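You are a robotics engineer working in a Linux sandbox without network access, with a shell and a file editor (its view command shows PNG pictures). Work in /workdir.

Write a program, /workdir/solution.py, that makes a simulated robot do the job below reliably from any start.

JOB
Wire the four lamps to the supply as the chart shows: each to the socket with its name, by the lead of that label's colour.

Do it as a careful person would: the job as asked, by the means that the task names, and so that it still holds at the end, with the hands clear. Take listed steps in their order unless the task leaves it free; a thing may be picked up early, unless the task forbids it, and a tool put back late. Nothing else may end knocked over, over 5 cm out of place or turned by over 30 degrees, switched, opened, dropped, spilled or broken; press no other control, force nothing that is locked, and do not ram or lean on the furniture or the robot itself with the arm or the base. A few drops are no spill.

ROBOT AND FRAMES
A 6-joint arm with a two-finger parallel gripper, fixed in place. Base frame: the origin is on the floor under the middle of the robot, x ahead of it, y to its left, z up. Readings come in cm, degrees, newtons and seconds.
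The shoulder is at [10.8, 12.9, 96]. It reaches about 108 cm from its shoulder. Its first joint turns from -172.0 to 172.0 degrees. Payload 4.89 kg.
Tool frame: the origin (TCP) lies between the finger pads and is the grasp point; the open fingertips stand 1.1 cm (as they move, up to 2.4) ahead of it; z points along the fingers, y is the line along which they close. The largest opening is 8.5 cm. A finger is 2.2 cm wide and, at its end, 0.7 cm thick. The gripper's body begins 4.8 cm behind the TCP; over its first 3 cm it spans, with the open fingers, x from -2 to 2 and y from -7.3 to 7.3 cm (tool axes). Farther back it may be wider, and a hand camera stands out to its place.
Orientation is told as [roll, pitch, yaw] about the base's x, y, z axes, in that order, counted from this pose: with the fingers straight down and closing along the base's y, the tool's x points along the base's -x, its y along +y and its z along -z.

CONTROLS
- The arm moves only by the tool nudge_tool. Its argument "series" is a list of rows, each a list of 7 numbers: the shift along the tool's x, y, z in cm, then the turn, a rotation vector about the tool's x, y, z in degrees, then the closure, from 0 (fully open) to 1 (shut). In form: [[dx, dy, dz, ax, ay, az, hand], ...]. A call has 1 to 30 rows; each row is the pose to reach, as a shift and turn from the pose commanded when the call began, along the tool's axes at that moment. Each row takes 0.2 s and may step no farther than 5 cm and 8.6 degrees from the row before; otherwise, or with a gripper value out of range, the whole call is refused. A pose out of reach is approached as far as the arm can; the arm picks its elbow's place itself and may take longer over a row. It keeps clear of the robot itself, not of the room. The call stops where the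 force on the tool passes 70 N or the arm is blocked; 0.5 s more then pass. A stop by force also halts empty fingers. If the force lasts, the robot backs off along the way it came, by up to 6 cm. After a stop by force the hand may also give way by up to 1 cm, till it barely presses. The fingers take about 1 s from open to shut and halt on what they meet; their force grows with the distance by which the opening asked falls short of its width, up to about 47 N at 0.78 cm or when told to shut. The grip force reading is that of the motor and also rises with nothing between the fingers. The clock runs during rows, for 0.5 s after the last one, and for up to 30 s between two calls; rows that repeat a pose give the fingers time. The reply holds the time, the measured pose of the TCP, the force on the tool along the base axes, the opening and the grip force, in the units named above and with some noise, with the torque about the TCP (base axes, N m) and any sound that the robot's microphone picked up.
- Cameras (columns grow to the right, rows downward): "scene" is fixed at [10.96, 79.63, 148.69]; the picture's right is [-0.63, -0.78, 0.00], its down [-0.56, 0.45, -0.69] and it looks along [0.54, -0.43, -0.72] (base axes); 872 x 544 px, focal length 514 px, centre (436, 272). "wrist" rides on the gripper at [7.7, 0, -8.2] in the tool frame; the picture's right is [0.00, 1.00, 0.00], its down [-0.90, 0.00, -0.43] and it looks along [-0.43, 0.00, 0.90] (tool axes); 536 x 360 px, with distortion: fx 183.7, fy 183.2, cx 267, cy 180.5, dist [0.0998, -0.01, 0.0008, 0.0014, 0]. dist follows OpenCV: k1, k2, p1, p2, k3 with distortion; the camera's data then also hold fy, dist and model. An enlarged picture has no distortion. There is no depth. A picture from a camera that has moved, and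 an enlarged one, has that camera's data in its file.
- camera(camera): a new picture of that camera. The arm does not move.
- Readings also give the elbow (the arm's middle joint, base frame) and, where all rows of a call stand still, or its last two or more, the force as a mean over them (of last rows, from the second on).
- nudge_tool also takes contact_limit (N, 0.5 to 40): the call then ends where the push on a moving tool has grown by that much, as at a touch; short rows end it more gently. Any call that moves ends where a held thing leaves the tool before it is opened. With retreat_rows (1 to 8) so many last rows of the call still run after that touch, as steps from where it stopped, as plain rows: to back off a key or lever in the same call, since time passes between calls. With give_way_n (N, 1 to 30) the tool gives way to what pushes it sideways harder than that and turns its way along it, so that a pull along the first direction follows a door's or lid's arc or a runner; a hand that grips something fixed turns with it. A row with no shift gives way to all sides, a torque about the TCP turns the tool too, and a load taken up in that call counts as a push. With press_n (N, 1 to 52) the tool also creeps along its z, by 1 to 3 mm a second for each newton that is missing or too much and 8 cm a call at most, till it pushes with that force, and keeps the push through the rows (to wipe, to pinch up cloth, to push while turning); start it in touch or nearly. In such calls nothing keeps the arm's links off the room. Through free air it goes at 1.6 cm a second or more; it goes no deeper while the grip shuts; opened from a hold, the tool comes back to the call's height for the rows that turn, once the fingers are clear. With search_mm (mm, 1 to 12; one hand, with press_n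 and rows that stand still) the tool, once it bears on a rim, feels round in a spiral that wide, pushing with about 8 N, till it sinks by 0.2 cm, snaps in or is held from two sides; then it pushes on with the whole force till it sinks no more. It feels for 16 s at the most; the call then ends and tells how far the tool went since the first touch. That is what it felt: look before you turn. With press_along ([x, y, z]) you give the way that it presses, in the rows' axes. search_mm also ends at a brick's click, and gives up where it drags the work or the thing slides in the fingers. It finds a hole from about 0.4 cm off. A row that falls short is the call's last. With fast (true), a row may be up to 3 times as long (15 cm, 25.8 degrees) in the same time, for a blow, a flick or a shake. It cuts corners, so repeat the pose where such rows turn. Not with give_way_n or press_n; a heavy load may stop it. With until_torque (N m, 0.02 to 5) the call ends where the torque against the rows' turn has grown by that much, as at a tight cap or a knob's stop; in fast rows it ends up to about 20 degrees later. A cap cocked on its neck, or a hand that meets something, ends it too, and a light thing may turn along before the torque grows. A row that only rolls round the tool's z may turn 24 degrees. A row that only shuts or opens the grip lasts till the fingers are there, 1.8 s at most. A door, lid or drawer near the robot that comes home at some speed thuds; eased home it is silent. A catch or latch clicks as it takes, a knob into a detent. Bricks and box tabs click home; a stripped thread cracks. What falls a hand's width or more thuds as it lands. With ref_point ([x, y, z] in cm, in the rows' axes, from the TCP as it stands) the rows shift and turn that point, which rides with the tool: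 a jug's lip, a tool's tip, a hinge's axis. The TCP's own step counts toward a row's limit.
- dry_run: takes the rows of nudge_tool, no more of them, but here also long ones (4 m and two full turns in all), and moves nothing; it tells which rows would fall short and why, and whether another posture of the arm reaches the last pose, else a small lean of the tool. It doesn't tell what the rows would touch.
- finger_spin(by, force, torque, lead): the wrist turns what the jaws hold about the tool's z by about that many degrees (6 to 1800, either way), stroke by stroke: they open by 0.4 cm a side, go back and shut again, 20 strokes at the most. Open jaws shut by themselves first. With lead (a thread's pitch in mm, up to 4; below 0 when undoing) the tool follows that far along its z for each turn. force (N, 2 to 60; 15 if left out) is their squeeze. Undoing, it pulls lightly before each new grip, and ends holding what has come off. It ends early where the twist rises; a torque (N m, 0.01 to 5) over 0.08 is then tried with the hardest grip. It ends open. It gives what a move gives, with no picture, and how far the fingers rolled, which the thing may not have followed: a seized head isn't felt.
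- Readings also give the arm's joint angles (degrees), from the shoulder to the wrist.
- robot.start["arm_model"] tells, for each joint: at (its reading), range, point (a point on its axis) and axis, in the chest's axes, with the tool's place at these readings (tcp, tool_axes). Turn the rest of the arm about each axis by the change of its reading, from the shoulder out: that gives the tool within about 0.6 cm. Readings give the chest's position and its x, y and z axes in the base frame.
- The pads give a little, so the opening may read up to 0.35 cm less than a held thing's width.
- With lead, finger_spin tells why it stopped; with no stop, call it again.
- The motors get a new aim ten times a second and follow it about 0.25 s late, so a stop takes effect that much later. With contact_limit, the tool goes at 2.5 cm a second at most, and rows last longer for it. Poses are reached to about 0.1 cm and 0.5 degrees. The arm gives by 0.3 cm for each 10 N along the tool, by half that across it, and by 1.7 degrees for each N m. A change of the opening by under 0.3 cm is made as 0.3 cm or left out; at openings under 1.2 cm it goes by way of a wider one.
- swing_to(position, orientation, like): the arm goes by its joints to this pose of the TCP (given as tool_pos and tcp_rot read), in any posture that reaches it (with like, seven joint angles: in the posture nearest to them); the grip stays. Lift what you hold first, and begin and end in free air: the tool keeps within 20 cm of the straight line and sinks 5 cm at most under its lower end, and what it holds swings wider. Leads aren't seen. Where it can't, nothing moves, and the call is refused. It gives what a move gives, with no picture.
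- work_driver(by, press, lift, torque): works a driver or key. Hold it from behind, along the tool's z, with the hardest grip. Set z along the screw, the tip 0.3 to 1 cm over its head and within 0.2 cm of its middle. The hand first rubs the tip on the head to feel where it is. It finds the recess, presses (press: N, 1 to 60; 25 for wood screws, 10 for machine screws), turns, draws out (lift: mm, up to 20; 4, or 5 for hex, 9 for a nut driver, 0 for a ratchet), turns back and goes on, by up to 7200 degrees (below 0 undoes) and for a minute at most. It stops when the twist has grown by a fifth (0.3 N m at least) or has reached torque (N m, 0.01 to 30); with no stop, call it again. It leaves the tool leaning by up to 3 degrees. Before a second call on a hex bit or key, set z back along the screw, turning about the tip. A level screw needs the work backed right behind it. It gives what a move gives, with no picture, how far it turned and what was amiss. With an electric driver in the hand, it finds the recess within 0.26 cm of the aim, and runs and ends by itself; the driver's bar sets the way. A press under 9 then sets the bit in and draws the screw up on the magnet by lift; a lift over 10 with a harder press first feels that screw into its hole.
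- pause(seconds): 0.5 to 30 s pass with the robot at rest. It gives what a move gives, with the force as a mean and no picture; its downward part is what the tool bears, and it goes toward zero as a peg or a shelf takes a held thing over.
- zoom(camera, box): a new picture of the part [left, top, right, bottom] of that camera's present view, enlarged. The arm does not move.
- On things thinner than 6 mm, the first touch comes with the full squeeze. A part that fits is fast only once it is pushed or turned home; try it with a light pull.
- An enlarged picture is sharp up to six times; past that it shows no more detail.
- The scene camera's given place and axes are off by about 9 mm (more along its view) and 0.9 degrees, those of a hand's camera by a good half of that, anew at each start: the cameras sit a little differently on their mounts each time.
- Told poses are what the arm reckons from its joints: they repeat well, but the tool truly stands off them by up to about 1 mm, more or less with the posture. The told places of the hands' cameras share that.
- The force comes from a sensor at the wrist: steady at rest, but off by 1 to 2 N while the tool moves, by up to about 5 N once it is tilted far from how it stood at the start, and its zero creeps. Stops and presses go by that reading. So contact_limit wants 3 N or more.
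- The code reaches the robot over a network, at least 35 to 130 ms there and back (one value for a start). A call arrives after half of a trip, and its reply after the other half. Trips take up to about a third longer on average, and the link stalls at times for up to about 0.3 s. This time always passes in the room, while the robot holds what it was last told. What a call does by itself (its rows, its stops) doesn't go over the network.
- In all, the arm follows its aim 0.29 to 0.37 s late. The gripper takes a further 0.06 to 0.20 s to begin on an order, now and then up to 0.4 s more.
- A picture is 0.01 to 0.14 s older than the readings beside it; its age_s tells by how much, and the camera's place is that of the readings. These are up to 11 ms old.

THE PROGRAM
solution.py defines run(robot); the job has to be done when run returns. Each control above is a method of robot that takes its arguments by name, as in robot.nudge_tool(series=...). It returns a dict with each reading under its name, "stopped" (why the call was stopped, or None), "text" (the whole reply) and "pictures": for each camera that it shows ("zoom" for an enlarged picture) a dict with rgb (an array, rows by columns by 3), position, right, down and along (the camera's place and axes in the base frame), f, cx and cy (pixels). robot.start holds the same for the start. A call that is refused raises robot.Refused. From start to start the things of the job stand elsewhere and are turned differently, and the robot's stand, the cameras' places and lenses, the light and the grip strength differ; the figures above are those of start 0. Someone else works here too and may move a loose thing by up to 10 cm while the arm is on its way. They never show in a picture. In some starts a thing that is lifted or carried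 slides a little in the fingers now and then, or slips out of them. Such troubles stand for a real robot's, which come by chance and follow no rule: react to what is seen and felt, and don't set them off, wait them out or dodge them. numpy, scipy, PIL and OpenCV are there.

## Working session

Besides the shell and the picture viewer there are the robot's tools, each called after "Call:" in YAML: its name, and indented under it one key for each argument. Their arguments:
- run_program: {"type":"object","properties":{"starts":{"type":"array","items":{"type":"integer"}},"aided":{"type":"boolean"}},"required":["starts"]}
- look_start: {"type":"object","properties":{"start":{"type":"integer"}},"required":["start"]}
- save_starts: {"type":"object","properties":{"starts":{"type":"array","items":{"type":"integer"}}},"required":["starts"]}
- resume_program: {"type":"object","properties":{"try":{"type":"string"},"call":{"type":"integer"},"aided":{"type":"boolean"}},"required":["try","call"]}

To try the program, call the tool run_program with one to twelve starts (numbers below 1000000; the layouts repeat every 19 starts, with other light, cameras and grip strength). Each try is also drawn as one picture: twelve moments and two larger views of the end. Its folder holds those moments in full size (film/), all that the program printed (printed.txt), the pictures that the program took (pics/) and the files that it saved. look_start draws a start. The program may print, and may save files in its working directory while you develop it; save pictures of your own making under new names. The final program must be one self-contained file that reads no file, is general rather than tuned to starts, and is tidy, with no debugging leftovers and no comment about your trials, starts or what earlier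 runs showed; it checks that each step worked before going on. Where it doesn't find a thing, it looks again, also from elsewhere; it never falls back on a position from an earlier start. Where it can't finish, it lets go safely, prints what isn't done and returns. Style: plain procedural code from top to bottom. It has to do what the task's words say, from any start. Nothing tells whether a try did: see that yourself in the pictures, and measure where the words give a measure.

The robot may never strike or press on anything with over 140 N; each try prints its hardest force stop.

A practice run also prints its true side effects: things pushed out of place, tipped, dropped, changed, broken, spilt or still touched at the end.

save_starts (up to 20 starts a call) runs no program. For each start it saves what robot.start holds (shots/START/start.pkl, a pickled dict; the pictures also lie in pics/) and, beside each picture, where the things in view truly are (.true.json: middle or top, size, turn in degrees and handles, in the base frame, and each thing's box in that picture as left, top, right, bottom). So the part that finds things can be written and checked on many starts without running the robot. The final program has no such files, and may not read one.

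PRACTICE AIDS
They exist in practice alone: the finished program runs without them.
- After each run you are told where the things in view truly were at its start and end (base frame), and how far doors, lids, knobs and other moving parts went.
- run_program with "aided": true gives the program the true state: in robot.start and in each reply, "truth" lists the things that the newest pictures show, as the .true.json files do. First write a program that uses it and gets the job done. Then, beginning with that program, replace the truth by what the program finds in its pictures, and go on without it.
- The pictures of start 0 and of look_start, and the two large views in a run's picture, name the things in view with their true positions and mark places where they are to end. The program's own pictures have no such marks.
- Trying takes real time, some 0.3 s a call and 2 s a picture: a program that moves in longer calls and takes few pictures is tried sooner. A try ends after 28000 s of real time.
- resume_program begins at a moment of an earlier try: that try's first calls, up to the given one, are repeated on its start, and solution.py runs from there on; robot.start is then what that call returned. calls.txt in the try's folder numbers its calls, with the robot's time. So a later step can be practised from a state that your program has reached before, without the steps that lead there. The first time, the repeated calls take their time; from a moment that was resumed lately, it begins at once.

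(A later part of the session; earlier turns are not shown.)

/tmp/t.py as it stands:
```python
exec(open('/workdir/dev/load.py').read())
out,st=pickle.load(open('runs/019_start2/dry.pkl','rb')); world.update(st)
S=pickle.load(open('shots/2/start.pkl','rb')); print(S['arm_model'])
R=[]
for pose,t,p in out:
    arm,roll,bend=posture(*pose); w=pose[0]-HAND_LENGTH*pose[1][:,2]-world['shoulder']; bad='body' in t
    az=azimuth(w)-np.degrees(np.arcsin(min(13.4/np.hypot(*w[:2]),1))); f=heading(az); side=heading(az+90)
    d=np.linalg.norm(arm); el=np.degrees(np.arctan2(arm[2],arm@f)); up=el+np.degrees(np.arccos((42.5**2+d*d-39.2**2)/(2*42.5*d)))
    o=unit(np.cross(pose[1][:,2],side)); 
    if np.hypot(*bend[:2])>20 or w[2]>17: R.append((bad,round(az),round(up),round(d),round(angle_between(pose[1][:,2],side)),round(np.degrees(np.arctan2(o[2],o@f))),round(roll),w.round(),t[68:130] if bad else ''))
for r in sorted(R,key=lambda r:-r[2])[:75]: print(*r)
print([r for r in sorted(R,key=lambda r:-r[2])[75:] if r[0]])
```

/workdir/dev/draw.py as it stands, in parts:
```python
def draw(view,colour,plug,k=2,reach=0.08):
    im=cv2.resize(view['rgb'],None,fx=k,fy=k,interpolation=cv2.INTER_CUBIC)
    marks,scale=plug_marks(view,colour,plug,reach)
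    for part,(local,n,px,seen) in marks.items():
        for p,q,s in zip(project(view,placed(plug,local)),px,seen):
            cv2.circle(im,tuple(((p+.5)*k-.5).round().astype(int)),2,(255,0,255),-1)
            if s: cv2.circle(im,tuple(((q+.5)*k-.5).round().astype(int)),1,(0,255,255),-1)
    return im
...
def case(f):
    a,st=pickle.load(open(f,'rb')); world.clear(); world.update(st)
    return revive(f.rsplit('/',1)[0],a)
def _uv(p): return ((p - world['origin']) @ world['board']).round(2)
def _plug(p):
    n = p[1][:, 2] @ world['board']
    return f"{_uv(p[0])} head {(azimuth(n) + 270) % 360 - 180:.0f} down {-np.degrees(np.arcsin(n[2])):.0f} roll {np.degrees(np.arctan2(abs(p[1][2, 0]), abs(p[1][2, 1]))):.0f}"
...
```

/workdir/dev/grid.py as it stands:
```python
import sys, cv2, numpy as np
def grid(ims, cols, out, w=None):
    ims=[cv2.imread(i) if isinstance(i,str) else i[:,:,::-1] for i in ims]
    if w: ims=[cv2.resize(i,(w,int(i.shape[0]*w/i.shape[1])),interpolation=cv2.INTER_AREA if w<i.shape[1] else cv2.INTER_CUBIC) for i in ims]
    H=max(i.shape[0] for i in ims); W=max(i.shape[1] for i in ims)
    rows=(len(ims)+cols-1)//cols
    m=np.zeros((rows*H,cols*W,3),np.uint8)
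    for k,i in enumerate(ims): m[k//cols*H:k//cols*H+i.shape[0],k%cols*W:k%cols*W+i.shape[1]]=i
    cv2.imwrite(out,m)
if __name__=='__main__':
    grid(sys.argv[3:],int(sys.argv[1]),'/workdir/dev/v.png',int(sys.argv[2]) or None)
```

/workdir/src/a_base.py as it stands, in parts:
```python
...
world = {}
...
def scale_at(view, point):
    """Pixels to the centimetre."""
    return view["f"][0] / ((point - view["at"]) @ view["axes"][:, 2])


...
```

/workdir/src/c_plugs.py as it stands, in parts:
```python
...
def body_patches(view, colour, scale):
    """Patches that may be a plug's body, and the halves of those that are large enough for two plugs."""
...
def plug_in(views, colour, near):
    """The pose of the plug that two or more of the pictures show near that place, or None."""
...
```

```bash
cd /workdir && cat src/g_work.py; cat dev/build.py dev/mk.py dev/sum.sh dev/lg.sh dev/load.py dev/draw.py dev/t.py; ls dev runs
```

```text
# ---------------------------------------------------------------- handling a plug

def around(plug, size=2.9):
    return plug[0] + size * np.vstack([np.eye(3), -np.eye(3)])


def holding():
    return world["opening"] == 0 and 2 * BODY[1] - 0.25 < world["reply"]["grip_width"] < 2.5


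def note_faces(grasp):
    """Note by which faces the jaws hold the plug, which may have rolled. False if they hold it by its edges."""
    width, other = world["reply"]["grip_width"] + 0.04, 2 * (BODY[0] + BODY[1]) - grasp["width"]
    if abs(width - other) < 0.14:
        quarter = turned(90 * UP).round()
        grasp.update(width=other, held=(grasp["held"][0], grasp["held"][1] @ quarter), top=grasp["top"] @ quarter)
    return abs(width - grasp["width"]) < 0.14


def let_go(robot, opening):
    """Open the jaws and draw the hand out backward."""
    set_jaws(robot, opening)
    here = tool()
    follow(robot, [raised(shifted(here, 6 * unit(UP - here[1][:, 2])), 0)], 2.0, contact_limit=6)


def take(robot, colour, plug, grasp):
    """Close the jaws on the plug, following it if it gives way. False if they don't get it."""
    goal, world["opening"] = grasp["tool"], grasp["opening"]
    if not travel(robot, shifted(goal, 3.5 * UP)):
        return False
    for height in (3.5, 0):
        tip = 2 if abs(plug[1][2, 2]) < 0.1 else 8
        now, borne = fit_plug([look(robot, around(plug, 3.4))], colour, plug, (0.6, 0.6, 0.04 * tip, tip / 2, tip / 2, 12),
                              reaches=(0.6, 0.4, 0.2, 0.1, 0.06))
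        if likeness(borne) < 0.5:
            if height:
                return False
            break
        moved = compose(now, compose(inverse(plug), goal))
        moved = shifted(moved, UP * max(clearances(*goal, 2)[1].clip(max=0.13) - clearances(*moved, 2)[1], 0))
        if not height and np.linalg.norm(moved[0] - goal[0]) < 0.15:
            break
        if clearances(*moved, grasp["opening"])[0] < 0 or not reachable(*moved, -0.8):
            return False
        goal, plug = moved, now
        if not follow(robot, [shifted(goal, 0.6 * height * UP), goal], 0.5, contact_limit=8):
            if tool()[0][2] > goal[0][2] + 0.6:
                return False
    set_jaws(robot, 0)
    return holding()


def load_of(grasp):
    """The held plug as balls in the tool frame."""
    return [np.r_[placed(grasp["held"], UP * along), 1.0] for along in (0, 1.4)]


def carry(robot, grasp, goal, height, via=()):
    """Take the held plug gently to a tool pose, by a higher way if something holds it back."""
    return any(holding() and follow(robot, way_over(goal, height + extra, load_of(grasp), via), 2.5, contact_limit=12)
               for extra in (0, 6, 12))


def put_down(robot, colour, grasp, tried):
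    """Lay the held plug where it is better to take; nearer to its other end if the cord holds it back,
    and at the worst right under the hand. Gives the place."""
    for share in (0.84, 0.72, 0.6):
        goal = resting_place(colour, grasp, tried, share * CORD) or grasp["tool"]
        if carry(robot, grasp, shifted(goal, 1.5 * UP), 6):
            break
    else:
        goal = shifted(tool(), -UP * clearances(*tool(), 2.0, load_of(grasp))[1])
    follow(robot, [goal], 0.4, contact_limit=5)
    place = compose(tool(), grasp["held"])[0]
    let_go(robot, max(grasp["width"], world["reply"]["grip_width"]) + 1.6)
    return place


def line_up(robot, plug, held, back):
    """Bring the held plug's tip to its place in that pose. The joints stick in small moves, so a miss is
    made good by backing off that far, with a little twist, and coming in afresh."""
    follow(robot, [compose(plug, inverse(held))], 1.0, holds=2)
    for share in (0.5, 0.8, 0.5, 0.4, 0.3, 0.3):
        miss = placed(compose(tool(), held), PLUG_TIP) - placed(plug, PLUG_TIP)
        if np.linalg.norm(miss[:2]) < 0.04:
            break
        send(robot, [np.r_[(k * back - share * miss) @ tool()[1], [2 * k] * 3] for k in (1, 1, 0, 0, 0)])


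def press(robot, seat, held):
    """Push the plug down, giving way sideways, till it snaps, bears on the rim or takes the full force.
    After a snap push it to the bottom; then ease off. Gives whether it snapped, and how far it stands over its seat."""
    step(robot, np.zeros(3), 1)
    rest, aim, world["heard"] = force(), tool()[0], ""
    shift = -UP * max(compose(tool(), held)[0][2] - seat[0][2] - 0.75, 0.25)
    for _ in range(16):
        step(robot, shift)
        aim, felt = aim + shift, force() - rest
        proud = compose(tool(), held)[0][2] - seat[0][2]
        if "snap" in world["heard"] or felt[2] > (8 if proud > 0.75 else 20 if proud > 0.65 else 50) or proud < -0.4:
            break
        shift = np.r_[np.clip(0.012 * felt[:2], -0.08, 0.08), -0.3 if felt[2] < 15 else -0.45]
    for _ in range(2):
        if "snap" in world["heard"] and force()[2] - rest[2] < 40:
            step(robot, -0.3 * UP)
            aim = aim - 0.3 * UP
    step(robot, (tool()[0] - aim) * [0.3, 0.3, 1] - 0.03 * UP, 1)
    return "snap" in world["heard"], proud


def check_hold(robot, colour, grasp):
    """Look at the held plug and note how it lies in the hand. Gives the picture, or None if it isn't seen there."""
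    if not (holding() and note_faces(grasp)):
        return None
    view = look(robot, placed(compose(tool(), grasp["held"]), CORNERS * [1.0, 0.4, 3.0]))
    held, borne = pose_in_hand(view, colour, grasp["held"])
    if borne < 1.7:
        return None
    grasp["held"] = held
    return view


def take_aim(robot, name, colour, grasp, seat, aside):
    """Set the plug's tip down beside its socket. One picture then shows both on the same level, which tells how
    far off the tip is. Corrects the hold, and gives the seat as seen."""
    follow(robot, [compose(shifted(seat, aside + 1.3 * UP), inverse(grasp["held"]))], 1.0)
    step(robot, np.zeros(3), 1)
    rest, aim = force(), tool()[0]
    for drop in (0.4, 0.13, 0.13, 0.13):
        step(robot, -drop * UP)
        aim, touching = aim - drop * UP, force()[2] - rest[2] > 2.5
        if touching:
            break
    view = check_hold(robot, colour, grasp)
    hole = socket_seen(view, name, colour) if view else None
    seat = socket_of(name, colour) + BODY[2] * UP, seat[1]
    if hole is not None:
        plug = compose(view["tool"], grasp["held"])
        edge = placed(plug, held_edges(grasp["held"], colour)["tip"][0].mean(0) + ROUND[1] * UP)
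        sunk, sight = hole[2] - placed(plug, PLUG_TIP)[2], unit(edge - view["at"])
        if sight[2] < -0.17:
            seat = hole + BODY[2] * UP, seat[1]
            if touching and abs(sunk) < 0.25:
                grasp["held"] = compose(inverse(view["tool"]), shifted(plug, sight * sunk / sight[2]))
    step(robot, (tool()[0][2] - aim[2] + 0.5) * UP, 0)
    return seat


def gate(name, colour, pose):
    """For a pose at a socket, that pose in front of the supply from which the hand comes in between the cords.
    None for the inner lamps, which are reached from above."""
    u, v, _ = in_board(socket_of(name, colour))
    if name == "lamp" and abs(u) < STRIPS["lamp"]["pitch"]:
        return None
    return shifted(pose, world["board"] @ [4 * np.sign(u) * (name == "lamp"), -7 - v, 0])


def bring_over(robot, name, colour, grasp, seat):
    """Carry the held plug over its socket, passing in front of the supply so that the cord stays off the camera."""
    here, over = tool(), compose(shifted(seat, 3.5 * UP), inverse(grasp["held"]))
    entry = gate(name, colour, over)
    if entry is None:
        return carry(robot, grasp, over, 26 if any(key == "supply" for key, _ in world["seated"]) else 14)
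    swing = azimuth(here[1][:, 1]) - azimuth(over[1][:, 1])
    front = on_board(np.clip(in_board(here[0])[0], -18, 18), -8, 0), turned(UP * swing) @ over[1]
    return carry(robot, grasp, over, 11 if name == "supply" else 14, [front, entry])


def edge_along(robot, poses, limit):
    """Go from pose to pose. False if on one leg something twice holds the hand back by that force."""
    return all(any(follow(robot, [pose], contact_limit=limit) for _ in range(2)) for pose in poses)


def come_clear(robot, name, colour):
    """Draw the empty hand back and up till no cord can hang on it. If one does, turn the camera to the middle
    of the board and back away from under the cord."""
    here, top = tool(), world["bench"] + 30
    out = gate(name, colour, here) or raised(here, top - 20)
    if edge_along(robot, [out, raised(out, top - 14), raised(upright(out), top)], 4):
        return
    outward_side = np.sign(in_board(here[0])[0])
    for side, limit in ((outward_side, 4), (-outward_side, 4), (outward_side, 10)):
        axes = tool_axes(facing_robot() - 90 * side, -30)
        follow(robot, [(on_board(in_board(here[0])[0], 4, 17), axes)], contact_limit=8)
        out = raised((on_board(24 * side, 4, 17), axes), 0)
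        if edge_along(robot, [out, raised(upright(out), top)], limit):
            return


def back_out(robot, name, colour):
    """Take the held plug away from its socket by the way it came."""
    above = raised(tool(), world["bench"] + (11 if name == "supply" else 14))
    way_back = gate(name, colour, above) or raised(above, world["bench"] + 22)
    follow(robot, [above, raised(way_back, 0)], 2.0, contact_limit=10)


def plug_in_socket(robot, name, colour, grasp):
    """Carry the held plug over its socket and push it home. False if it is still in the hand, or lost."""
    tail = grasp["tool"][0] if anchor_of(colour) is None else anchor_of(colour)
    way = way_in(name, colour, grasp["held"], tail)
    if way is None or not bring_over(robot, name, colour, grasp, seated_pose(name, colour, way)):
        return False
    seat, width, side = seated_pose(name, colour, way), grasp["width"], unit(tool()[1][:, 1] * [1, 1, 0])
    side = side * np.sign(side @ world["board"] @ [0.5 * np.sign(in_board(seat[0])[0]), -1, 0])
    aside = (width / 2 + 0.65) * side
    for along, across in SEARCH:
        follow(robot, [compose(shifted(seat, aside + 1.9 * UP), inverse(grasp["held"]))], 1.0, holds=2)
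        check_hold(robot, colour, grasp)
        if not holding() or grasp["width"] != width or way_in(name, colour, grasp["held"], tail) != way:
            break
        seat = take_aim(robot, name, colour, grasp, seat, aside)
        offered = shifted(seat, along * np.cross(side, UP) + across * side + 1.35 * UP)
        line_up(robot, offered, grasp["held"], 1.2 * (side + unit(tool()[1] @ EYE * [1, 1, 0]) + UP))
        snapped, proud = press(robot, seat, grasp["held"])
        if not snapped and proud < 0.65:
            set_jaws(robot, grasp["width"] + 0.5)
            step(robot, 0.4 * UP, 0)
            set_jaws(robot, 0)
            grasp["held"] = compose(inverse(tool()), shifted(seat, proud * UP))
            snapped, proud = press(robot, seat, grasp["held"])
        if snapped:
            world["seated"].add((name, colour))
            let_go(robot, grasp["width"] + 1.4)
            come_clear(robot, name, colour)
            return True
        step(robot, (1.6 - proud) * UP, 0)
    back_out(robot, name, colour)
    return False


# ---------------------------------------------------------------- the job

def seat_under(colour, plug):
    """The strip in whose socket a plug in that pose sits home, or None."""
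    for name in STRIPS:
        off = plug[0] - seated_pose(name, colour)[0]
        if np.linalg.norm(off[:2]) < 0.35 and off[2] < 0.25 and plug[1][2, 2] < -0.98:
            return name
    return None


def inspect(robot):
    """Look at the seated plugs, from up to three sides, and strike off those that are not seen to be home."""
    doubted, world["popped"], world["heard"] = set(world["seated"]), False, ""
    for turn in (0, 35, -35):
        pose = first_reachable(looking_at(on_board(0, 12.5, 5), 40, facing_robot() + turn, slant)
                               for slant in (-20, -15, -10, -5))
        if doubted and pose and travel(robot, pose):
            for name, colour in sorted(doubted):
                seat = seated_pose(name, colour)
                plug, borne = fit_plug([look(robot, around(seat, 3.5))], colour, seat, (0.1, 0.1, 0.4, 1, 1, 1),
                                       reaches=(0.4, 0.2, 0.1, 0.06))
                if borne["body"] > 0.5 and seat_under(colour, plug):
                    doubted.remove((name, colour))
    world["seated"] -= doubted


def connect(robot, name, colour):
    """Get a loose plug of that colour into that socket, in several attempts."""
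    near, failed, tried, misses = None, [], [], 0
    for _ in range(10):
        places, near, grasp = survey(robot, colour, misses) if near is None else [near], None, None
        for place in places[:4]:
            plug = study(robot, colour, place)
            if plug and seat_under(colour, plug):
                world["seated"].add((seat_under(colour, plug), colour))
            elif plug:
                grasp = choose_grasp(name, colour, plug, failed, len(tried))
            if (name, colour) in world["seated"]:
                return
            if grasp:
                break
        if not grasp:
            misses += 1
            continue
        if not take(robot, colour, plug, grasp):
            failed.append(grasp["tool"])
            let_go(robot, grasp["opening"])
            near = plug[0]
            continue
        follow(robot, [raised(shifted(tool(), 2.5 * UP), 0)], 1.5)
        if note_faces(grasp) and grasp["fit"] and check_hold(robot, colour, grasp):
            if plug_in_socket(robot, name, colour, grasp):
                return
        if holding():
            near = put_down(robot, colour, grasp, tried)
            tried.append(near)
        else:
            let_go(robot, grasp["opening"])


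def open_sockets():
    """The sockets still to fill. The hand reaches the inner lamps over the supply, so they come first;
    the outer lamps are reached round the supply's ends."""
    order = world["strips"]["lamp"]["order"]
    inner, outer = (order[2], order[1]), (order[0], order[3])
    sockets = [*product(("lamp", "supply"), inner), *((name, colour) for colour in outer for name in ("supply", "lamp"))]
    return [socket for socket in sockets if socket not in world["seated"]]


def wire_up(robot):
    """Fill every socket, look over the work, and go over what has come loose."""
    tries = {}
    while True:
        waiting = [socket for socket in open_sockets() if tries.get(socket, 0) < 3]
        if not waiting:
            return
        socket = min(waiting, key=lambda socket: tries.get(socket, 0) > 1)
        tries[socket] = tries.get(socket, 0) + 1
        connect(robot, *socket)
        if world["popped"] or len(waiting) == 1:
            inspect(robot)


def run(robot):
    world.update(reply=robot.start, offset=np.zeros(3), mount=np.zeros(6), opening=STROKE, heard="", popped=False,
                 seated=set(), lens=view_of(robot.start["pictures"]["wrist"]),
                 shoulder=np.add(robot.start["chest position"], robot.start["arm_model"]["point"][0]))
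    try:
        if find_board(robot):
            wire_up(robot)
        else:
            print("The supply and the lamps were not found.")
    except robot.Refused as refusal:
        print(f"The robot refused a call: {refusal}")
        let_go(robot, 3.5)
    for colour, name in product(HUES, STRIPS):
        if (name, colour) not in world["seated"]:
            print(f"Not done: the {colour} lead is not in its {name} socket.")
import glob, sys
s=''.join(open(f).read() for f in sorted(glob.glob('/workdir/src/*.py')))
if 'final' not in sys.argv:
    s+=open('/workdir/dev/hooks.py').read()
    for f in sys.argv[1:]: s+=open(f).read()
compile(s,'s','exec'); open('/workdir/solution.py','w').write(s); print(len(s.splitlines()),'lines')
# usage: mk.py state.pkl body.py  -> builds an experiment that starts from that state
import pickle,sys,subprocess
st=pickle.load(open(sys.argv[1],'rb'))[1]; st.pop('reply')
head='''

def run(robot):
    robot = _Proxy(robot)
    world.update(_pk.loads(%r))
    world['lens']['rgb'] = np.zeros((360, 536, 3)); world['reply'] = robot.start
'''%pickle.dumps(st)
open('/tmp/exp.py','w').write(head+''.join('    '+l for l in open(sys.argv[2])))
subprocess.run(['python3','/workdir/dev/build.py','/tmp/exp.py'])
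#!/bin/bash
for r in "$@"; do echo "== $r"; grep "connect ->\|press -> False\|  ! \|inspect\|resting_place\|choose_grasp\|take -> False\|plug_in -> None\|survey -> \[\]\|socket_seen -> None\|bring_over -> False\|Not done\|refused\|Traceback" runs/$r/printed.txt | sed 's/stopped in row/row/; s/the force on the tool changed by as much as was asked; the commanded pose now lies on the row.s line, as far along as the tool got/LIMIT/; s/choose_grasp -> //; s/held \[[^]]*\]//; s/gap 0.30//; s/connect -> =======/=/; s/nudge_tool //; s/ open [0-9.]*  */ /; s/ yaw -\?0.0//; s/resting_place -> /rest /; s/down -\?0 roll 0//; s/([0-9.]*s)//' | grep -v "None snap" | cut -c1-125 | awk '{sub(/ +[0-9.]+\]/,"]"); printf "%s", $0; if ($0 ~ /\] = |inspect|Not done/) printf "\n"; else printf " "}' | tr -s ' '; done
#!/bin/bash
# usage: lg.sh run from to [pattern to drop]
awk -v a=$2 -v b=$3 '{n=substr($0,2,4)+0; if(n>=a&&n<=b) print}' runs/$1/printed.txt | grep -v "${4:-  step }" | sed 's/stopped in row/row/; s/the force on the tool changed by as much as was asked; the commanded pose now lies on the row.s line, as far along as the tool got/LIMIT/' | cut -c1-170
import glob, pickle, json, sys, time
sys.path.insert(0,'/workdir/dev')
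from grid import grid
exec(compile(''.join(open(f).read() for f in sorted(glob.glob('/workdir/src/*.py'))),'sol','exec'))
np.set_printoptions(precision=2,suppress=True,linewidth=200)
def draw(view,colour,plug,k=2,reach=0.08):
    im=cv2.resize(view['rgb'],None,fx=k,fy=k,interpolation=cv2.INTER_CUBIC)
    marks,scale=plug_marks(view,colour,plug,reach)
    for part,(local,n,px,seen) in marks.items():
        for p,q,s in zip(project(view,placed(plug,local)),px,seen):
            cv2.circle(im,tuple(((p+.5)*k-.5).round().astype(int)),2,(255,0,255),-1)
            if s: cv2.circle(im,tuple(((q+.5)*k-.5).round().astype(int)),1,(0,255,255),-1)
    return im
def tell(plug):
    n=plug[1][:,2]; return f"{plug[0].round(2)} az {azimuth(n):.1f} down {-np.degrees(np.arcsin(n[2])):.1f} roll {np.degrees(np.arctan2(abs(plug[1][2,0]),abs(plug[1][2,1]))):.1f}"
_IDX={}
def revive(run,a):
    if isinstance(a,dict) and 'id' in a and 'axes' in a:
        if run not in _IDX: _IDX[run]=[(f,json.load(open(f))) for f in sorted(glob.glob(f"{run}/pics/*_zoom.json"))]
        at=compose(a['tool'],(EYE,EYE_AXES))[0] if 'tool' in a else a['at']
        f=min(_IDX[run],key=lambda e:np.linalg.norm(at-e[1]['position'])+abs(e[1]['f']-a['f'][0])+abs(e[1]['cx']-a['c'][0])+abs(e[1]['cy']-a['c'][1]))[0][:-4]+'png'
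        return {**a,'rgb':cv2.imread(f)[:,:,::-1].copy(),'maps':{}}
    if isinstance(a,(list,tuple)): return type(a)(revive(run,b) for b in a)
    return a
def case(f):
    a,st=pickle.load(open(f,'rb')); world.clear(); world.update(st)
    return revive(f.rsplit('/',1)[0],a)
def _uv(p): return ((p - world['origin']) @ world['board']).round(2)
def _plug(p):
    n = p[1][:, 2] @ world['board']
    return f"{_uv(p[0])} head {(azimuth(n) + 270) % 360 - 180:.0f} down {-np.degrees(np.arcsin(n[2])):.0f} roll {np.degrees(np.arctan2(abs(p[1][2, 0]), abs(p[1][2, 1]))):.0f}"
def _held(h):
    n = h[1][:, 2]; a = np.degrees(np.arctan2(n[2], n[0]))
    gap = BODY[2] - max((np.array([s * PAD, 0, TIP]) - h[0]) @ n for s in (1, -1))
    return f"{h[0].round(3)} a {a:.1f} yaw {np.degrees(np.arcsin(n[1])):.1f} gap {gap:.2f}"
def label(im,t): cv2.putText(im,str(t),(6,30),0,1,(255,255,0),2); return im

def draw_held(view,colour,held,k=2):
    im=cv2.resize(view['rgb'],None,fx=k,fy=k,interpolation=cv2.INTER_CUBIC)
    plug=compose(view['tool'],held); scale=view["f"][0] / np.linalg.norm(plug[0] - view["at"]); out={}
    E=held_edges(held,colour)
    for name,(local,n,px) in held_marks(view,colour,held,E,0.06).items():
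        r=E[name][2]*scale; pr=project(view,placed(plug,local))
        out[name]=round(float(np.median(np.sum((px-pr)*n,-1))),3) if len(local) else None
        for p,q in zip(pr+n*scale*r,px+n*scale*r):
            cv2.circle(im,tuple(((p+.5)*k-.5).round().astype(int)),3,(255,0,255),-1)
            cv2.circle(im,tuple(((q+.5)*k-.5).round().astype(int)),1,(0,255,255),-1)
    return im,out
exec(open('/workdir/dev/load.py').read()); exec(open('dev/draw.py').read())
ims=[]
for f in sys.argv[1:]:
    views,colour,near=case(f); t=time.time()
    p=plug_in(views,colour,near); t=time.time()-t
    T=[t for t in world['reply']['truth'] if t['name']==colour+' plug']
    print(f[5:],'near',_uv(near),p and _plug(p),p and min((np.linalg.norm(t['centre']-p[0]) for t in T),default=-1),[len(body_patches(v,colour,scale_at(v,near))) for v in views],f'{t:.1f}s')
    ims+=[label(draw(v,colour,p,1) if p else v['rgb'].copy(),f[-16:-12]) for v in views]
grid(ims[:18],6,'dev/v.png',320)
dev:
aimtab.py
build.py
cal0.pkl
cal1.py
cal2.py
cal3.py
draw.py
e1.py
e10.py
e11.py
e12.py
e2.py
e3.py
e4.py
e5.py
e6.py
e7.py
e8.py
e9.py
grid.py
hist.py
holes.py
holes2.py
hooks.py
layouts.pkl
lg.sh
lib0.py
load.py
m0.png
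m1.png
m2.png
m3.png
m4.png
mk.py
mont.py
one.py
pics.py
reach.py
rest.py
restmap.py
src_bak1
src_bak2
sub.py
sum.sh
t.py
t1.py
t2.py
tr.py
v.png
world_011_start0.pkl
world_011_start19.pkl

runs:
002_start1
003_start0
004_start0
005_start0
006_start0
007_start0
008_start0
010_start0
011_start0
011_start19
012_start1
013_start2
013_start3
013_start4
013_start5
014_start2
015_start3
016_start5
017_start5
018_start0
018_start2
018_start4
018_start6
018_start7
018_start8
019_start2
020_start0
020_start2
020_start8
020_start9
021_start9
022_start9
023_start1
023_start10
023_start11
023_start12
023_start3
023_start5
024_start5
```

```bash
cd /workdir && cat dev/hooks.py; ls runs/023_start10/*.pkl | head -80; dev/sum.sh 023_start10; nproc
```

```text
# ================= development only =================
import pickle as _pk, time as _tm
np.set_printoptions(precision=2, suppress=True, linewidth=200)
_D = {'calls': 0, 'n': 0, 'depth': 0, 'truth': None}
class _Proxy:
    def __init__(s, r): s._r = r; s.start = r.start; s.Refused = r.Refused
    def __getattr__(s, k):
        f = getattr(s._r, k)
        def g(**kw):
            r = f(**kw); _D['calls'] += 1
            if r.get('truth') is not None: _D['truth'] = r['truth']
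            if r.get('stopped') or r.get('heard'): _say('  !', k, r.get('stopped'), r.get('heard'), 'F', r.get('contact_force'), 'w', r.get('grip_width'), 'at', _uv(np.array(r['tool_pos'])) if 'origin' in world else '')
            return r
        return g
_let_go = let_go
def let_go(robot, opening):
    _let_go(robot, opening)
    robot.zoom(camera='scene', box=_box(robot))
def _box(robot):
    if 'scene' not in robot.start['pictures']: return [200., 100., 700., 412.]
    c = project(view_of(robot.start['pictures']['scene']), on_board(0, 4, 10)); c = np.clip(c, [200, 125], [671, 418])
    return [float(x) for x in (c[0] - 200, c[1] - 125, c[0] + 200, c[1] + 125)]
def _say(*a): print(f"[{_D['calls']:4d} {world.get('reply', {}).get('t', 0):6.1f}]", *a)
def _uv(p): return ((p - world['origin']) @ world['board']).round(2)
def _plug(p):
    n = p[1][:, 2] @ world['board']
    return f"{_uv(p[0])} head {(azimuth(n) + 270) % 360 - 180:.0f} down {-np.degrees(np.arcsin(n[2])):.0f} roll {np.degrees(np.arctan2(abs(p[1][2, 0]), abs(p[1][2, 1]))):.0f}"
def _held(h):
    n = h[1][:, 2]; a = np.degrees(np.arctan2(n[2], n[0]))
    gap = BODY[2] - max((np.array([s * PAD, 0, TIP]) - h[0]) @ n for s in (1, -1))
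    return f"{h[0].round(3)} a {a:.1f} yaw {np.degrees(np.arcsin(n[1])):.1f} gap {gap:.2f}"
def _strip(a):
    if isinstance(a, dict) and 'rgb' in a: return {k: v for k, v in a.items() if k not in ('rgb', 'maps')}
    if isinstance(a, (list, tuple)): return type(a)(_strip(b) for b in a)
    return None if isinstance(a, _Proxy) else a
def _state(): return {k: (_strip(v) if k != 'reply' else {a: b for a, b in v.items() if a != 'pictures'}) for k, v in world.items()}
def _wrap(name, after=None, save=False, before=None):
    f = globals()[name]
    def g(*a):
        if before: _say(name, before(*a))
        blob = _pk.dumps((_strip(a), _state())) if save else None
        t = _tm.process_time(); r = f(*a); t = _tm.process_time() - t
        if save:
            with open(f"d{_D['calls']:04d}_{name}.pkl", 'wb') as o: o.write(blob)
        if after: _say(name, '->', after(r, *a), f'({t:.1f}s)' if t > 1 else '')
        return r
    globals()[name] = g
_enlarged = enlarged
def enlarged(robot, camera, box):
    v = _enlarged(robot, camera, box); v['id'] = _D['calls']; return v
def _truth(colour, p):
    T = [t for t in (_D['truth'] or []) if t['name'] == colour + ' plug']
    if not T: return ''
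    t = min(T, key=lambda t: np.linalg.norm(t['centre'] - p[0]))
    return f" | err {(p[0] - t['centre']) @ world['board']} tilt {t.get('tilt')}"
_fit = fit_plug
def fit_plug(views, colour, plug, *a, **k):
    r = _fit(views, colour, plug, *a, **k)
    _D['fit'] = r[1]
    if len(views) == 1:
        _say('    fit', views[0].get('id'), 'moved', (r[0][0] - plug[0]) @ world['board'], f"{turn_between(r[0][1], plug[1]):.1f}deg", np.array(list(r[1].values())), _truth(colour, r[0]))
        with open(f"d{_D['calls']:04d}_fit.pkl", 'wb') as o: _pk.dump((_strip((views, colour, plug, a, k, r)), _state()), o)
    return r
_step = step
def step(robot, shift, holds=2):
    r = _step(robot, shift, holds)
    _say('      step', shift @ world['board'], 'at', _uv(tool()[0]), 'F', force() @ world['board'], r['grip_width']); return r
_wrap('calibrate', lambda r, *a: f"{r:.2f} {world['mount']} {[(s['middle'], round(s['yaw'], 2)) for s in world['strips'].values()]}", True)
_wrap('survey', lambda r, *a: [_uv(p)[:2].round(1).tolist() for p in r])
_wrap('plug_in', lambda r, v, c, n: r and _plug(r) + _truth(c, r), True)
_wrap('choose_grasp', lambda r, *a: r and f"fit {r['fit']} cost {r['cost']:.1f} w {r['width']} open {r['opening']:.1f} held {_held(r['held'])}", True)
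_wrap('take', lambda r, *a: f"{r} width {world['reply']['grip_width']}")
_wrap('pose_in_hand', lambda r, v, c, h: f"{_held(r[0])} borne {r[1]:.1f} est tilt {angle_between(compose(v['tool'], r[0])[1][:, 2], -UP):.1f}" + _truth(c, compose(v['tool'], r[0])), True)
_wrap('resting_place', lambda r, c, g, *a: r and _plug(compose(r, g['held'])), True)
_wrap('socket_seen', lambda r, v, n, c: None if r is None else (r - socket_of(n, c)) @ world['board'], True)
_wrap('take_aim', lambda r, _, n, c, g, *a: _held(g['held']) + f" tip {(placed(g['held'], PLUG_TIP)).round(3)}")
_wrap('bring_over', lambda r, *a: f"{r} at {_uv(tool()[0])}")
_follow = follow
def follow(robot, poses, *a, **k):
    r = _follow(robot, poses, *a, **k)
    if not r and 'origin' in world and not world['reply'].get('stopped'): _say('  ! fell short', _uv(tool()[0]), 'for', _uv(poses[-1][0]), f"{turn_between(tool()[1], poses[-1][1]):.1f}", world['reply']['joint angles'])
    return r
_wrap('come_clear', lambda r, *a: f"at {_uv(tool()[0])}")
_wrap('inspect', lambda r, *a: f"open {open_sockets()}", True)
_wrap('line_up', lambda r, _, p, h, n: f"err {(placed(compose(tool(), h), 2.3 * UP) - placed(p, 2.3 * UP)) @ world['board']} {turn_between(compose(tool(), h)[1], p[1]):.1f}")
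_wrap('press', lambda r, *a: f"{r[0]} {r[1]:.2f}")
_wrap('connect', lambda r, _, n, c: f"======= {n} {c} {(n, c) in world['seated']}", True, lambda _, n, c: f"======= {n} {c}")
_run = run
def run(robot):
    _run(_Proxy(robot))
    print('\n' * 1900 + 'END open: ' + str(open_sockets() if 'strips' in world else None))
runs/023_start10/d0014_calibrate.pkl
runs/023_start10/d0023_choose_grasp.pkl
runs/023_start10/d0023_plug_in.pkl
runs/023_start10/d0025_fit.pkl
runs/023_start10/d0027_fit.pkl
runs/023_start10/d0029_resting_place.pkl
runs/023_start10/d0040_choose_grasp.pkl
runs/023_start10/d0040_plug_in.pkl
runs/023_start10/d0042_fit.pkl
runs/023_start10/d0044_fit.pkl
runs/023_start10/d0047_pose_in_hand.pkl
runs/023_start10/d0050_pose_in_hand.pkl
runs/023_start10/d0054_pose_in_hand.pkl
runs/023_start10/d0054_socket_seen.pkl
runs/023_start10/d0071_connect.pkl
runs/023_start10/d0080_choose_grasp.pkl
runs/023_start10/d0080_plug_in.pkl
runs/023_start10/d0082_fit.pkl
runs/023_start10/d0084_fit.pkl
runs/023_start10/d0086_resting_place.pkl
runs/023_start10/d0097_choose_grasp.pkl
runs/023_start10/d0097_plug_in.pkl
runs/023_start10/d0099_fit.pkl
runs/023_start10/d0101_fit.pkl
runs/023_start10/d0104_pose_in_hand.pkl
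runs/023_start10/d0107_pose_in_hand.pkl
runs/023_start10/d0112_pose_in_hand.pkl
runs/023_start10/d0112_socket_seen.pkl
runs/023_start10/d0130_connect.pkl
runs/023_start10/d0139_choose_grasp.pkl
runs/023_start10/d0139_plug_in.pkl
runs/023_start10/d0141_fit.pkl
runs/023_start10/d0143_fit.pkl
runs/023_start10/d0146_pose_in_hand.pkl
runs/023_start10/d0149_pose_in_hand.pkl
runs/023_start10/d0154_pose_in_hand.pkl
runs/023_start10/d0154_socket_seen.pkl
runs/023_start10/d0170_connect.pkl
runs/023_start10/d0179_choose_grasp.pkl
runs/023_start10/d0179_plug_in.pkl
runs/023_start10/d0181_fit.pkl
runs/023_start10/d0183_fit.pkl
runs/023_start10/d0186_pose_in_hand.pkl
runs/023_start10/d0189_pose_in_hand.pkl
runs/023_start10/d0194_pose_in_hand.pkl
runs/023_start10/d0194_socket_seen.pkl
runs/023_start10/d0212_connect.pkl
runs/023_start10/d0221_choose_grasp.pkl
runs/023_start10/d0221_plug_in.pkl
runs/023_start10/d0223_fit.pkl
runs/023_start10/d0225_fit.pkl
runs/023_start10/d0228_pose_in_hand.pkl
runs/023_start10/d0231_pose_in_hand.pkl
runs/023_start10/d0236_pose_in_hand.pkl
runs/023_start10/d0236_socket_seen.pkl
runs/023_start10/d0258_connect.pkl
runs/023_start10/d0267_choose_grasp.pkl
runs/023_start10/d0267_plug_in.pkl
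runs/023_start10/d0269_fit.pkl
runs/023_start10/d0271_fit.pkl
runs/023_start10/d0273_resting_place.pkl
runs/023_start10/d0284_choose_grasp.pkl
runs/023_start10/d0284_plug_in.pkl
runs/023_start10/d0286_fit.pkl
runs/023_start10/d0288_fit.pkl
runs/023_start10/d0291_pose_in_hand.pkl
runs/023_start10/d0295_pose_in_hand.pkl
runs/023_start10/d0299_pose_in_hand.pkl
runs/023_start10/d0299_socket_seen.pkl
runs/023_start10/d0316_connect.pkl
runs/023_start10/d0325_plug_in.pkl
runs/023_start10/d0331_plug_in.pkl
runs/023_start10/d0337_plug_in.pkl
runs/023_start10/d0346_plug_in.pkl
runs/023_start10/d0355_plug_in.pkl
runs/023_start10/d0364_plug_in.pkl
runs/023_start10/d0373_plug_in.pkl
runs/023_start10/d0379_plug_in.pkl
runs/023_start10/d0391_plug_in.pkl
runs/023_start10/d0397_plug_in.pkl
== 023_start10
[ 23] fit False cost 0.0 w 1.8 a 10.0 [ 29] rest [-21. -5. 0.73] head 15 [ 40] fit True cost 0.0 w 1.8 a 60.0 [ 71] = lamp red True 
[ 80] fit False cost 0.1 w 1.8 a 10.0 [ 86] rest [21. -7. 0.7] head -15 [ 88] ! row 5: LIMIT None F [-0.5, 0.4, -0.5] w 1.8 at [21.21 -6.57 2.92] [ 97] fit True cost 0.0 w 1.8 a 60.0 [ 130] = lamp green True 
[ 139] fit True cost 0.5 w 1.8 a 54.0 [ 170] = supply red True 
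[ 179] fit True cost 0.1 w 1.8 a 60.0 [ 212] = supply green True 
[ 221] fit True cost 1.0 w 1.8 a 54.0 [ 258] = supply yellow True 
[ 267] fit False cost 0.0 w 1.8 a 10.0 [ 273] rest [28.5 3. 0.74] head 60 [ 284] fit True cost 0.5 w 1.8 a 54.0 [ 316] = lamp yellow True 
[ 325] plug_in -> None [ 331] plug_in -> None [ 337] plug_in -> None [ 346] plug_in -> None [ 355] plug_in -> None [ 364] plug_in -> None [ 373] plug_in -> None [ 379] plug_in -> None [ 382] survey -> [] [ 391] plug_in -> None [ 397] plug_in -> None [ 406] plug_in -> None [ 412] plug_in -> None [ 418] plug_in -> None [ 421] survey -> [] [ 430] plug_in -> None [ 436] plug_in -> None [ 436] = supply blue False 
[ 445] plug_in -> None [ 451] plug_in -> None [ 457] plug_in -> None [ 466] plug_in -> None [ 472] plug_in -> None [ 478] plug_in -> None [ 481] survey -> [] [ 490] plug_in -> None [ 499] plug_in -> None [ 505] plug_in -> None [ 511] plug_in -> None [ 514] survey -> [] [ 523] plug_in -> None [ 532] plug_in -> None [ 538] plug_in -> None [ 544] plug_in -> None [ 550] plug_in -> None [ 553] survey -> [] [ 562] plug_in -> None [ 568] plug_in -> None [ 568] = supply blue False 
[ 577] plug_in -> None [ 583] plug_in -> None [ 589] plug_in -> None [ 598] plug_in -> None [ 604] plug_in -> None [ 613] plug_in -> None [ 622] plug_in -> None [ 628] plug_in -> None [ 637] plug_in -> None [ 643] plug_in -> None [ 652] plug_in -> None [ 661] plug_in -> None [ 667] plug_in -> None [ 676] plug_in -> None [ 682] plug_in -> None [ 688] plug_in -> None [ 694] plug_in -> None [ 697] survey -> [] [ 706] plug_in -> None [ 712] plug_in -> None [ 712] = lamp blue False 
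[ 721] plug_in -> None [ 727] plug_in -> None [ 733] plug_in -> None [ 742] plug_in -> None [ 748] plug_in -> None [ 751] survey -> [] [ 760] plug_in -> None [ 766] plug_in -> None [ 775] plug_in -> None [ 781] plug_in -> None [ 787] plug_in -> None [ 796] plug_in -> None [ 805] plug_in -> None [ 814] plug_in -> None [ 817] survey -> [] [ 826] plug_in -> None [ 826] = lamp blue False 
[ 835] plug_in -> None [ 841] plug_in -> None [ 847] plug_in -> None [ 856] plug_in -> None [ 865] plug_in -> None [ 868] survey -> [] [ 877] plug_in -> None [ 880] survey -> [] [ 889] plug_in -> None [ 895] plug_in -> None [ 904] plug_in -> None [ 910] plug_in -> None [ 916] plug_in -> None [ 925] plug_in -> None [ 934] plug_in -> None [ 940] plug_in -> None [ 940] = supply blue False 
[ 949] plug_in -> None [ 955] plug_in -> None [ 964] plug_in -> None [ 973] plug_in -> None [ 982] plug_in -> None [ 991] plug_in -> None [ 997] plug_in -> None [1003] plug_in -> None [1009] plug_in -> None [1012] survey -> [] [1021] plug_in -> None [1030] plug_in -> None [1036] plug_in -> None [1045] plug_in -> None [1048] survey -> [] [1048] = lamp blue False 
[1055] inspect -> open [('supply', 'blue'), ('lamp', 'blue')] 
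Not done: the blue lead is not in its supply socket.
Not done: the blue lead is not in its lamp socket.
2
```

```bash
cd /workdir && cat dev/pics.py; python3 dev/pics.py 3 640 023_start10:321 323 325 318 319 17; python3 - <<'E'
exec(open('/workdir/dev/load.py').read()); exec(open('dev/draw.py').read())
v,c,n=case('runs/023_start10/d0325_plug_in.pkl')
for t in world['reply']['truth']:
    if 'plug' in t['name']: print(t['name'],_uv(np.array(t['centre'])),{k:v for k,v in t.items() if k not in('name','centre','box')})
E
```

```text
import sys,glob
sys.path.insert(0,'/workdir/dev')
from grid import grid
import cv2
def pic(run,call):
    fs=sorted(glob.glob(f'runs/{run}/pics/*_zoom.png'),key=lambda f:int(f.split('/')[-1].split('_')[0]))
    z=[int(l.split()[0]) for l in open(f'runs/{run}/calls.txt') if l.split()[-1]=='zoom']
    k=min(range(len(z)),key=lambda i:abs(z[i]-call)); im=cv2.imread(fs[k])[:,:,::-1].copy()
    cv2.putText(im,f'{run[4:]}:{z[k]}',(6,24),0,0.8,(255,255,0),2); return im
if __name__=='__main__':
    run=None; ims=[]
    for s in sys.argv[3:]:
        if ':' in s: run,s=s.split(':')
        ims.append(pic(run,int(s)))
    grid(ims,int(sys.argv[1]),'dev/v.png',int(sys.argv[2]))
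blue plug [-33.37  11.65   0.6 ] {'size': [1.8, 1.4, 4.6], 'yaw': 30.0, 'tilt': 91, 'foot_top_z': [74.0, 75.5]}
blue plug [-34.28   9.46   0.6 ] {'size': [1.8, 1.4, 4.6], 'yaw': 56.0, 'tilt': 89, 'foot_top_z': [74.0, 75.5]}
red plug [-8.72  0.01  5.4 ] {'size': [1.8, 1.4, 4.6], 'yaw': -45.0, 'tilt': 1, 'foot_top_z': [77.2, 81.8]}
red plug [ 4.11 12.5   4.6 ] {'size': [1.8, 1.4, 4.6], 'yaw': -44.0, 'tilt': 1, 'foot_top_z': [76.4, 81.0]}
green plug [-3.81 12.47  4.6 ] {'size': [1.8, 1.4, 4.6], 'yaw': -47.0, 'tilt': 0, 'foot_top_z': [76.4, 81.0]}
green plug [9.17 0.   5.4 ] {'size': [1.8, 1.4, 4.6], 'yaw': -44.0, 'tilt': 1, 'foot_top_z': [77.2, 81.8]}
yellow plug [-2.78  0.03  5.4 ] {'size': [1.8, 1.4, 4.6], 'yaw': -47.0, 'tilt': 1, 'foot_top_z': [77.2, 81.8]}
yellow plug [-11.73  12.44   4.6 ] {'size': [1.8, 1.4, 4.6], 'yaw': -45.0, 'tilt': 1, 'foot_top_z': [76.4, 81.0]}
```

View /workdir/dev/v.png

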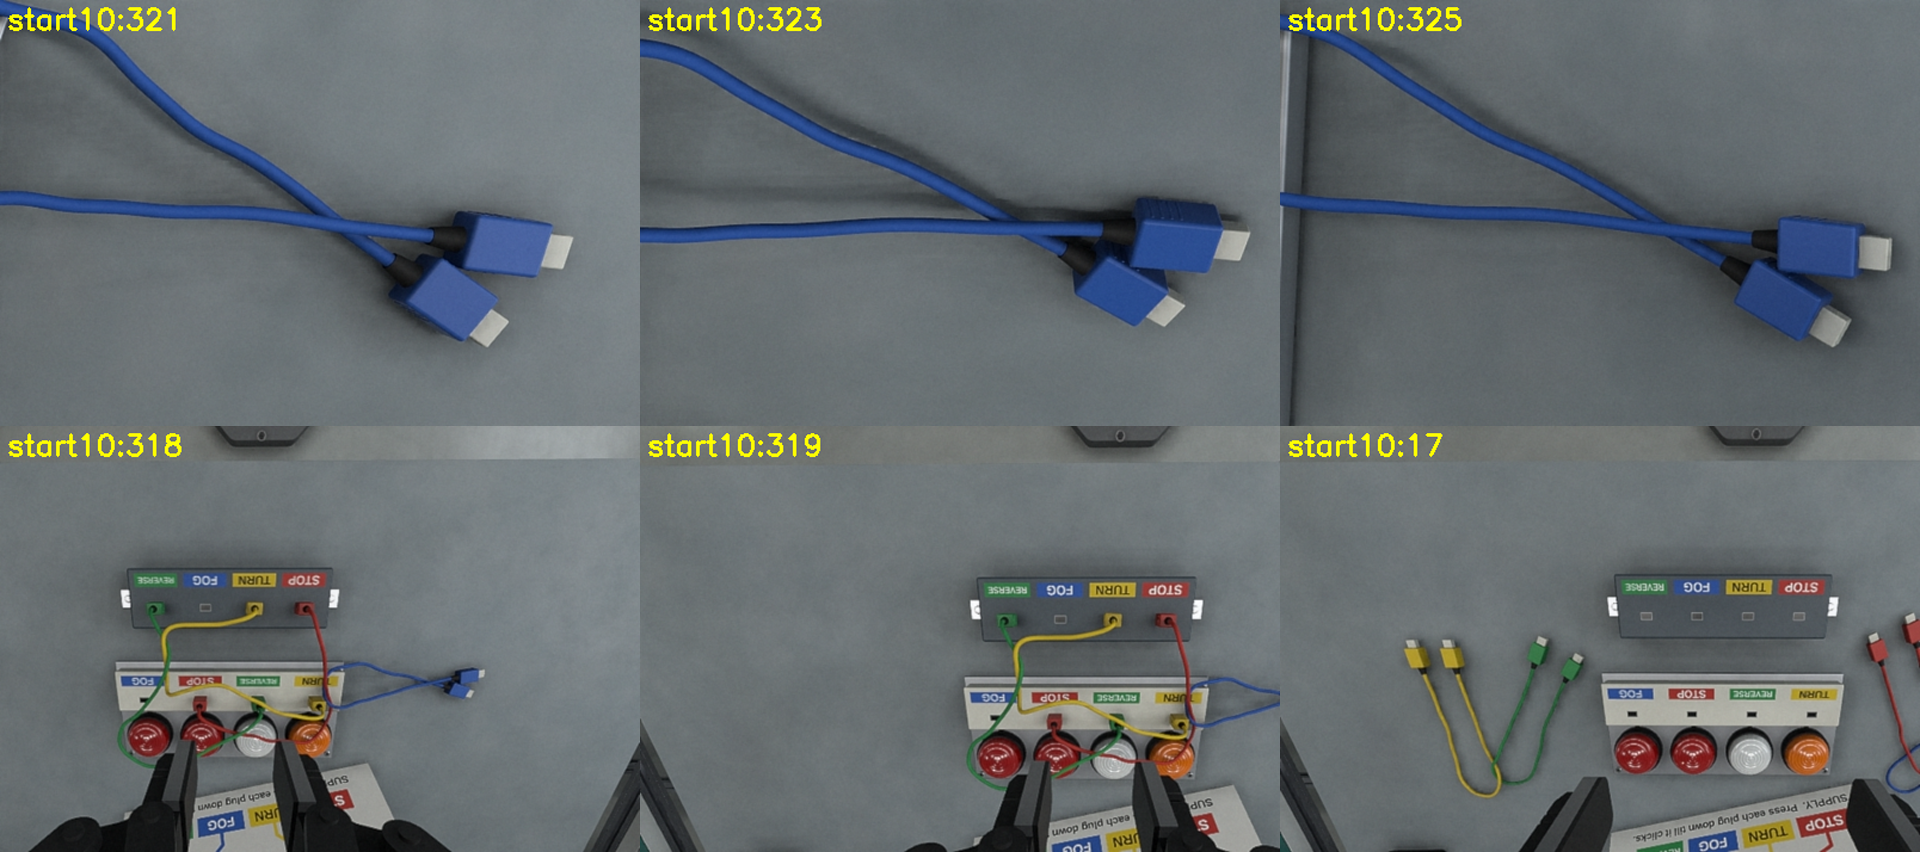

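```bash
cd /workdir && cat > /tmp/a.py <<'E'
exec(open('/workdir/dev/load.py').read()); exec(open('dev/draw.py').read())
ims=[]
for n_ in ('0325','0331','0337'):
    views,colour,near=case(f'runs/023_start10/d{n_}_plug_in.pkl')
    T=[t for t in world['reply']['truth'] if t['name']==colour+' plug']
    print(n_,'near',_uv(near),[_uv(np.array(t['centre'])) for t in T])
    _f=fit_plug
    def fit_plug(v,c,p,*a,**k):
        r=_f(v,c,p,*a,**k); print('   ',len(v),_plug(p),'->',_plug(r[0]),np.array(list(r[1].values()))); return r
    p=plug_in(views,colour,near); fit_plug=_f
    for v in views:
        im=draw(v,colour,p,1) if p else v['rgb'].copy()
        for m,h in body_patches(v,colour,scale_at(v,near)): cv2.polylines(im,[h.astype(np.int32)],True,(0,255,0))
        ims.append(im)
grid(ims,3,'dev/v.png',640)
E
python3 /tmp/a.py
```

```text
0325 near [-28.03  10.63   0.7 ] [array([-33.37,  11.65,   0.6 ]), array([-34.28,   9.46,   0.6 ])]
    3 [-33.49  11.46   0.91] head -109 down 5 roll 15 -> [-33.58  11.51   0.84] head -107 down 1 roll 4 [0.41 0.5  0.35]
    3 [-33.49  11.46   0.91] head -112 down -8 roll 60 -> [-33.57  11.55   0.81] head -109 down 6 roll 62 [0.32 0.65 0.52]
    3 [-33.49  11.46   0.91] head -112 down -8 roll 30 -> [-33.56  11.55   0.77] head -106 down -2 roll 12 [0.46 0.56 0.28]
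    3 [-34.02  10.4    0.85] head -92 down -6 roll 15 -> [-33.7   10.64   0.74] head -91 down -5 roll 1 [0.03 0.14 0.46]
    3 [-34.02  10.4    0.85] head -119 down -13 roll 0 -> [-34.02  10.5    0.78] head -122 down 2 roll 1 [0.05 0.12 0.35]
    3 [-34.02  10.4    0.85] head -115 down -21 roll 45 -> [-33.95  10.45   0.87] head -112 down -20 roll 26 [0.03 0.21 0.27]
    3 [-34.5    9.29   0.86] head -81 down 11 roll 15 -> [-34.44   9.41   0.8 ] head -81 down 3 roll 7 [0.59 0.67 0.46]
    3 [-34.5    9.29   0.86] head -81 down 11 roll 75 -> [-34.5    9.38   0.82] head -81 down 3 roll 78 [0.51 0.44 0.5 ]
    3 [-34.5    9.29   0.86] head -84 down -1 roll 75 -> [-34.47   9.44   0.58] head -80 down -10 roll 81 [0.29 0.2  0.43]
0331 near [-30.87  10.57   0.7 ] [array([-33.37,  11.65,   0.6 ]), array([-34.28,   9.46,   0.6 ])]
    3 [-33.49  11.45   0.92] head -112 down -8 roll 0 -> [-33.55  11.56   0.74] head -105 down -1 roll 7 [0.57 0.59 0.2 ]
    3 [-33.49  11.45   0.92] head -112 down -8 roll 45 -> [-33.62  11.47   0.95] head -108 down 6 roll 50 [0.31 0.48 0.4 ]
    3 [-33.49  11.45   0.92] head -106 down 18 roll 0 -> [-33.56  11.5    0.77] head -106 down 4 roll 2 [0.5  0.46 0.27]
    3 [-34.01  10.38   0.88] head -92 down -6 roll 15 -> [-33.72  10.47   0.89] head -95 down 11 roll 5 [0.06 0.12 0.42]
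    3 [-34.01  10.38   0.88] head -124 down -5 roll 0 -> [-34.03  10.49   0.85] head -121 down 0 roll 9 [0.05 0.18 0.12]
    3 [-34.01  10.38   0.88] head -92 down -6 roll 45 -> [-33.96  10.69   0.51] head -92 down 6 roll 51 [0.03 0.26 0.52]
    3 [-34.17  10.53   0.64] head -124 down -5 roll 0 -> [-34.    10.54   0.71] head -127 down -3 roll 13 [0.05 0.3  0.19]
    3 [-34.17  10.53   0.64] head -96 down 2 roll 15 -> [-34.1   10.61   0.36] head -99 down 21 roll 20 [0.09 0.14 0.21]
    3 [-34.17  10.53   0.64] head -119 down -13 roll 45 -> [-33.96  10.41   0.44] head -114 down -4 roll 27 [0.1  0.1  0.21]
    3 [-34.57   9.42   0.95] head -86 down 20 roll 15 -> [-34.45   9.45   0.7 ] head -77 down -2 roll 8 [0.64 0.76 0.44]
    3 [-34.57   9.42   0.95] head -89 down 7 roll 60 -> [-34.5    9.46   0.66] head -84 down 8 roll 74 [0.49 0.48 0.55]
    3 [-34.57   9.42   0.95] head -92 down -6 roll 30 -> [-34.44   9.38   0.82] head -90 down 2 roll 7 [0.2  0.36 0.3 ]
0337 near [-34.14  10.65   0.7 ] [array([-33.37,  11.65,   0.6 ]), array([-34.28,   9.46,   0.6 ])]
    3 [-34.    10.3    0.97] head -124 down -5 roll 0 -> [-33.81  10.29   1.02] head -120 down -5 roll 24 [0.06 0.24 0.12]
    3 [-34.    10.3    0.97] head -84 down -1 roll 15 -> [-33.78  10.28   0.76] head -82 down 4 roll 36 [0.12 0.19 0.3 ]
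    3 [-34.    10.3    0.97] head -84 down -1 roll 60 -> [-33.95  10.44   0.64] head -82 down -2 roll 73 [0.07 0.19 0.38]
    3 [-34.14  10.51   0.65] head -96 down 2 roll 15 -> [-33.85  10.61   0.55] head -94 down 10 roll 4 [0.02 0.3  0.48]
    3 [-34.14  10.51   0.65] head -124 down -5 roll 0 -> [-34.08  10.59   0.57] head -125 down -1 roll 10 [0.05 0.29 0.2 ]
    3 [-34.14  10.51   0.65] head -96 down 2 roll 45 -> [-33.93  10.63   0.51] head -94 down 10 roll 62 [0.06 0.12 0.42]
    3 [-33.48  11.37   0.99] head -104 down -3 roll 15 -> [-33.58  11.58   0.69] head -104 down -3 roll 4 [0.48 0.59 0.48]
    3 [-33.48  11.37   0.99] head -107 down -16 roll 30 -> [-33.5   11.48   1.02] head -110 down 1 roll 30 [0.26 0.44 0.24]
    3 [-33.48  11.37   0.99] head -109 down 5 roll 60 -> [-33.6   11.45   0.85] head -108 down 3 roll 45 [0.29 0.43 0.32]
    3 [-34.52   9.3    0.85] head -86 down 20 roll 15 -> [-34.44   9.38   0.79] head -81 down 3 roll 13 [0.52 0.76 0.35]
    3 [-34.52   9.3    0.85] head -84 down -1 roll 60 -> [-34.4    9.36   0.85] head -82 down 5 roll 57 [0.47 0.55 0.42]
    3 [-34.52   9.3    0.85] head -82 down -22 roll 0 -> [-34.44   9.37   0.75] head -82 down 2 roll 7 [0.42 0.77 0.3 ]
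    3 [-34.28   9.72   1.71] head -87 down -14 roll 75 -> [-34.38   9.74   1.59] head -89 down -6 roll 89 [0.11 0.15 0.27]
    3 [-34.28   9.72   1.71] head -81 down 11 roll 60 -> [-34.42   9.47   1.43] head -82 down 15 roll 34 [0.2  0.42 0.12]
    3 [-34.28   9.72   1.71] head -82 down -22 roll 0 -> [-34.24   9.45   2.12] head -78 down -24 roll 3 [0.17 0.16 0.31]
```

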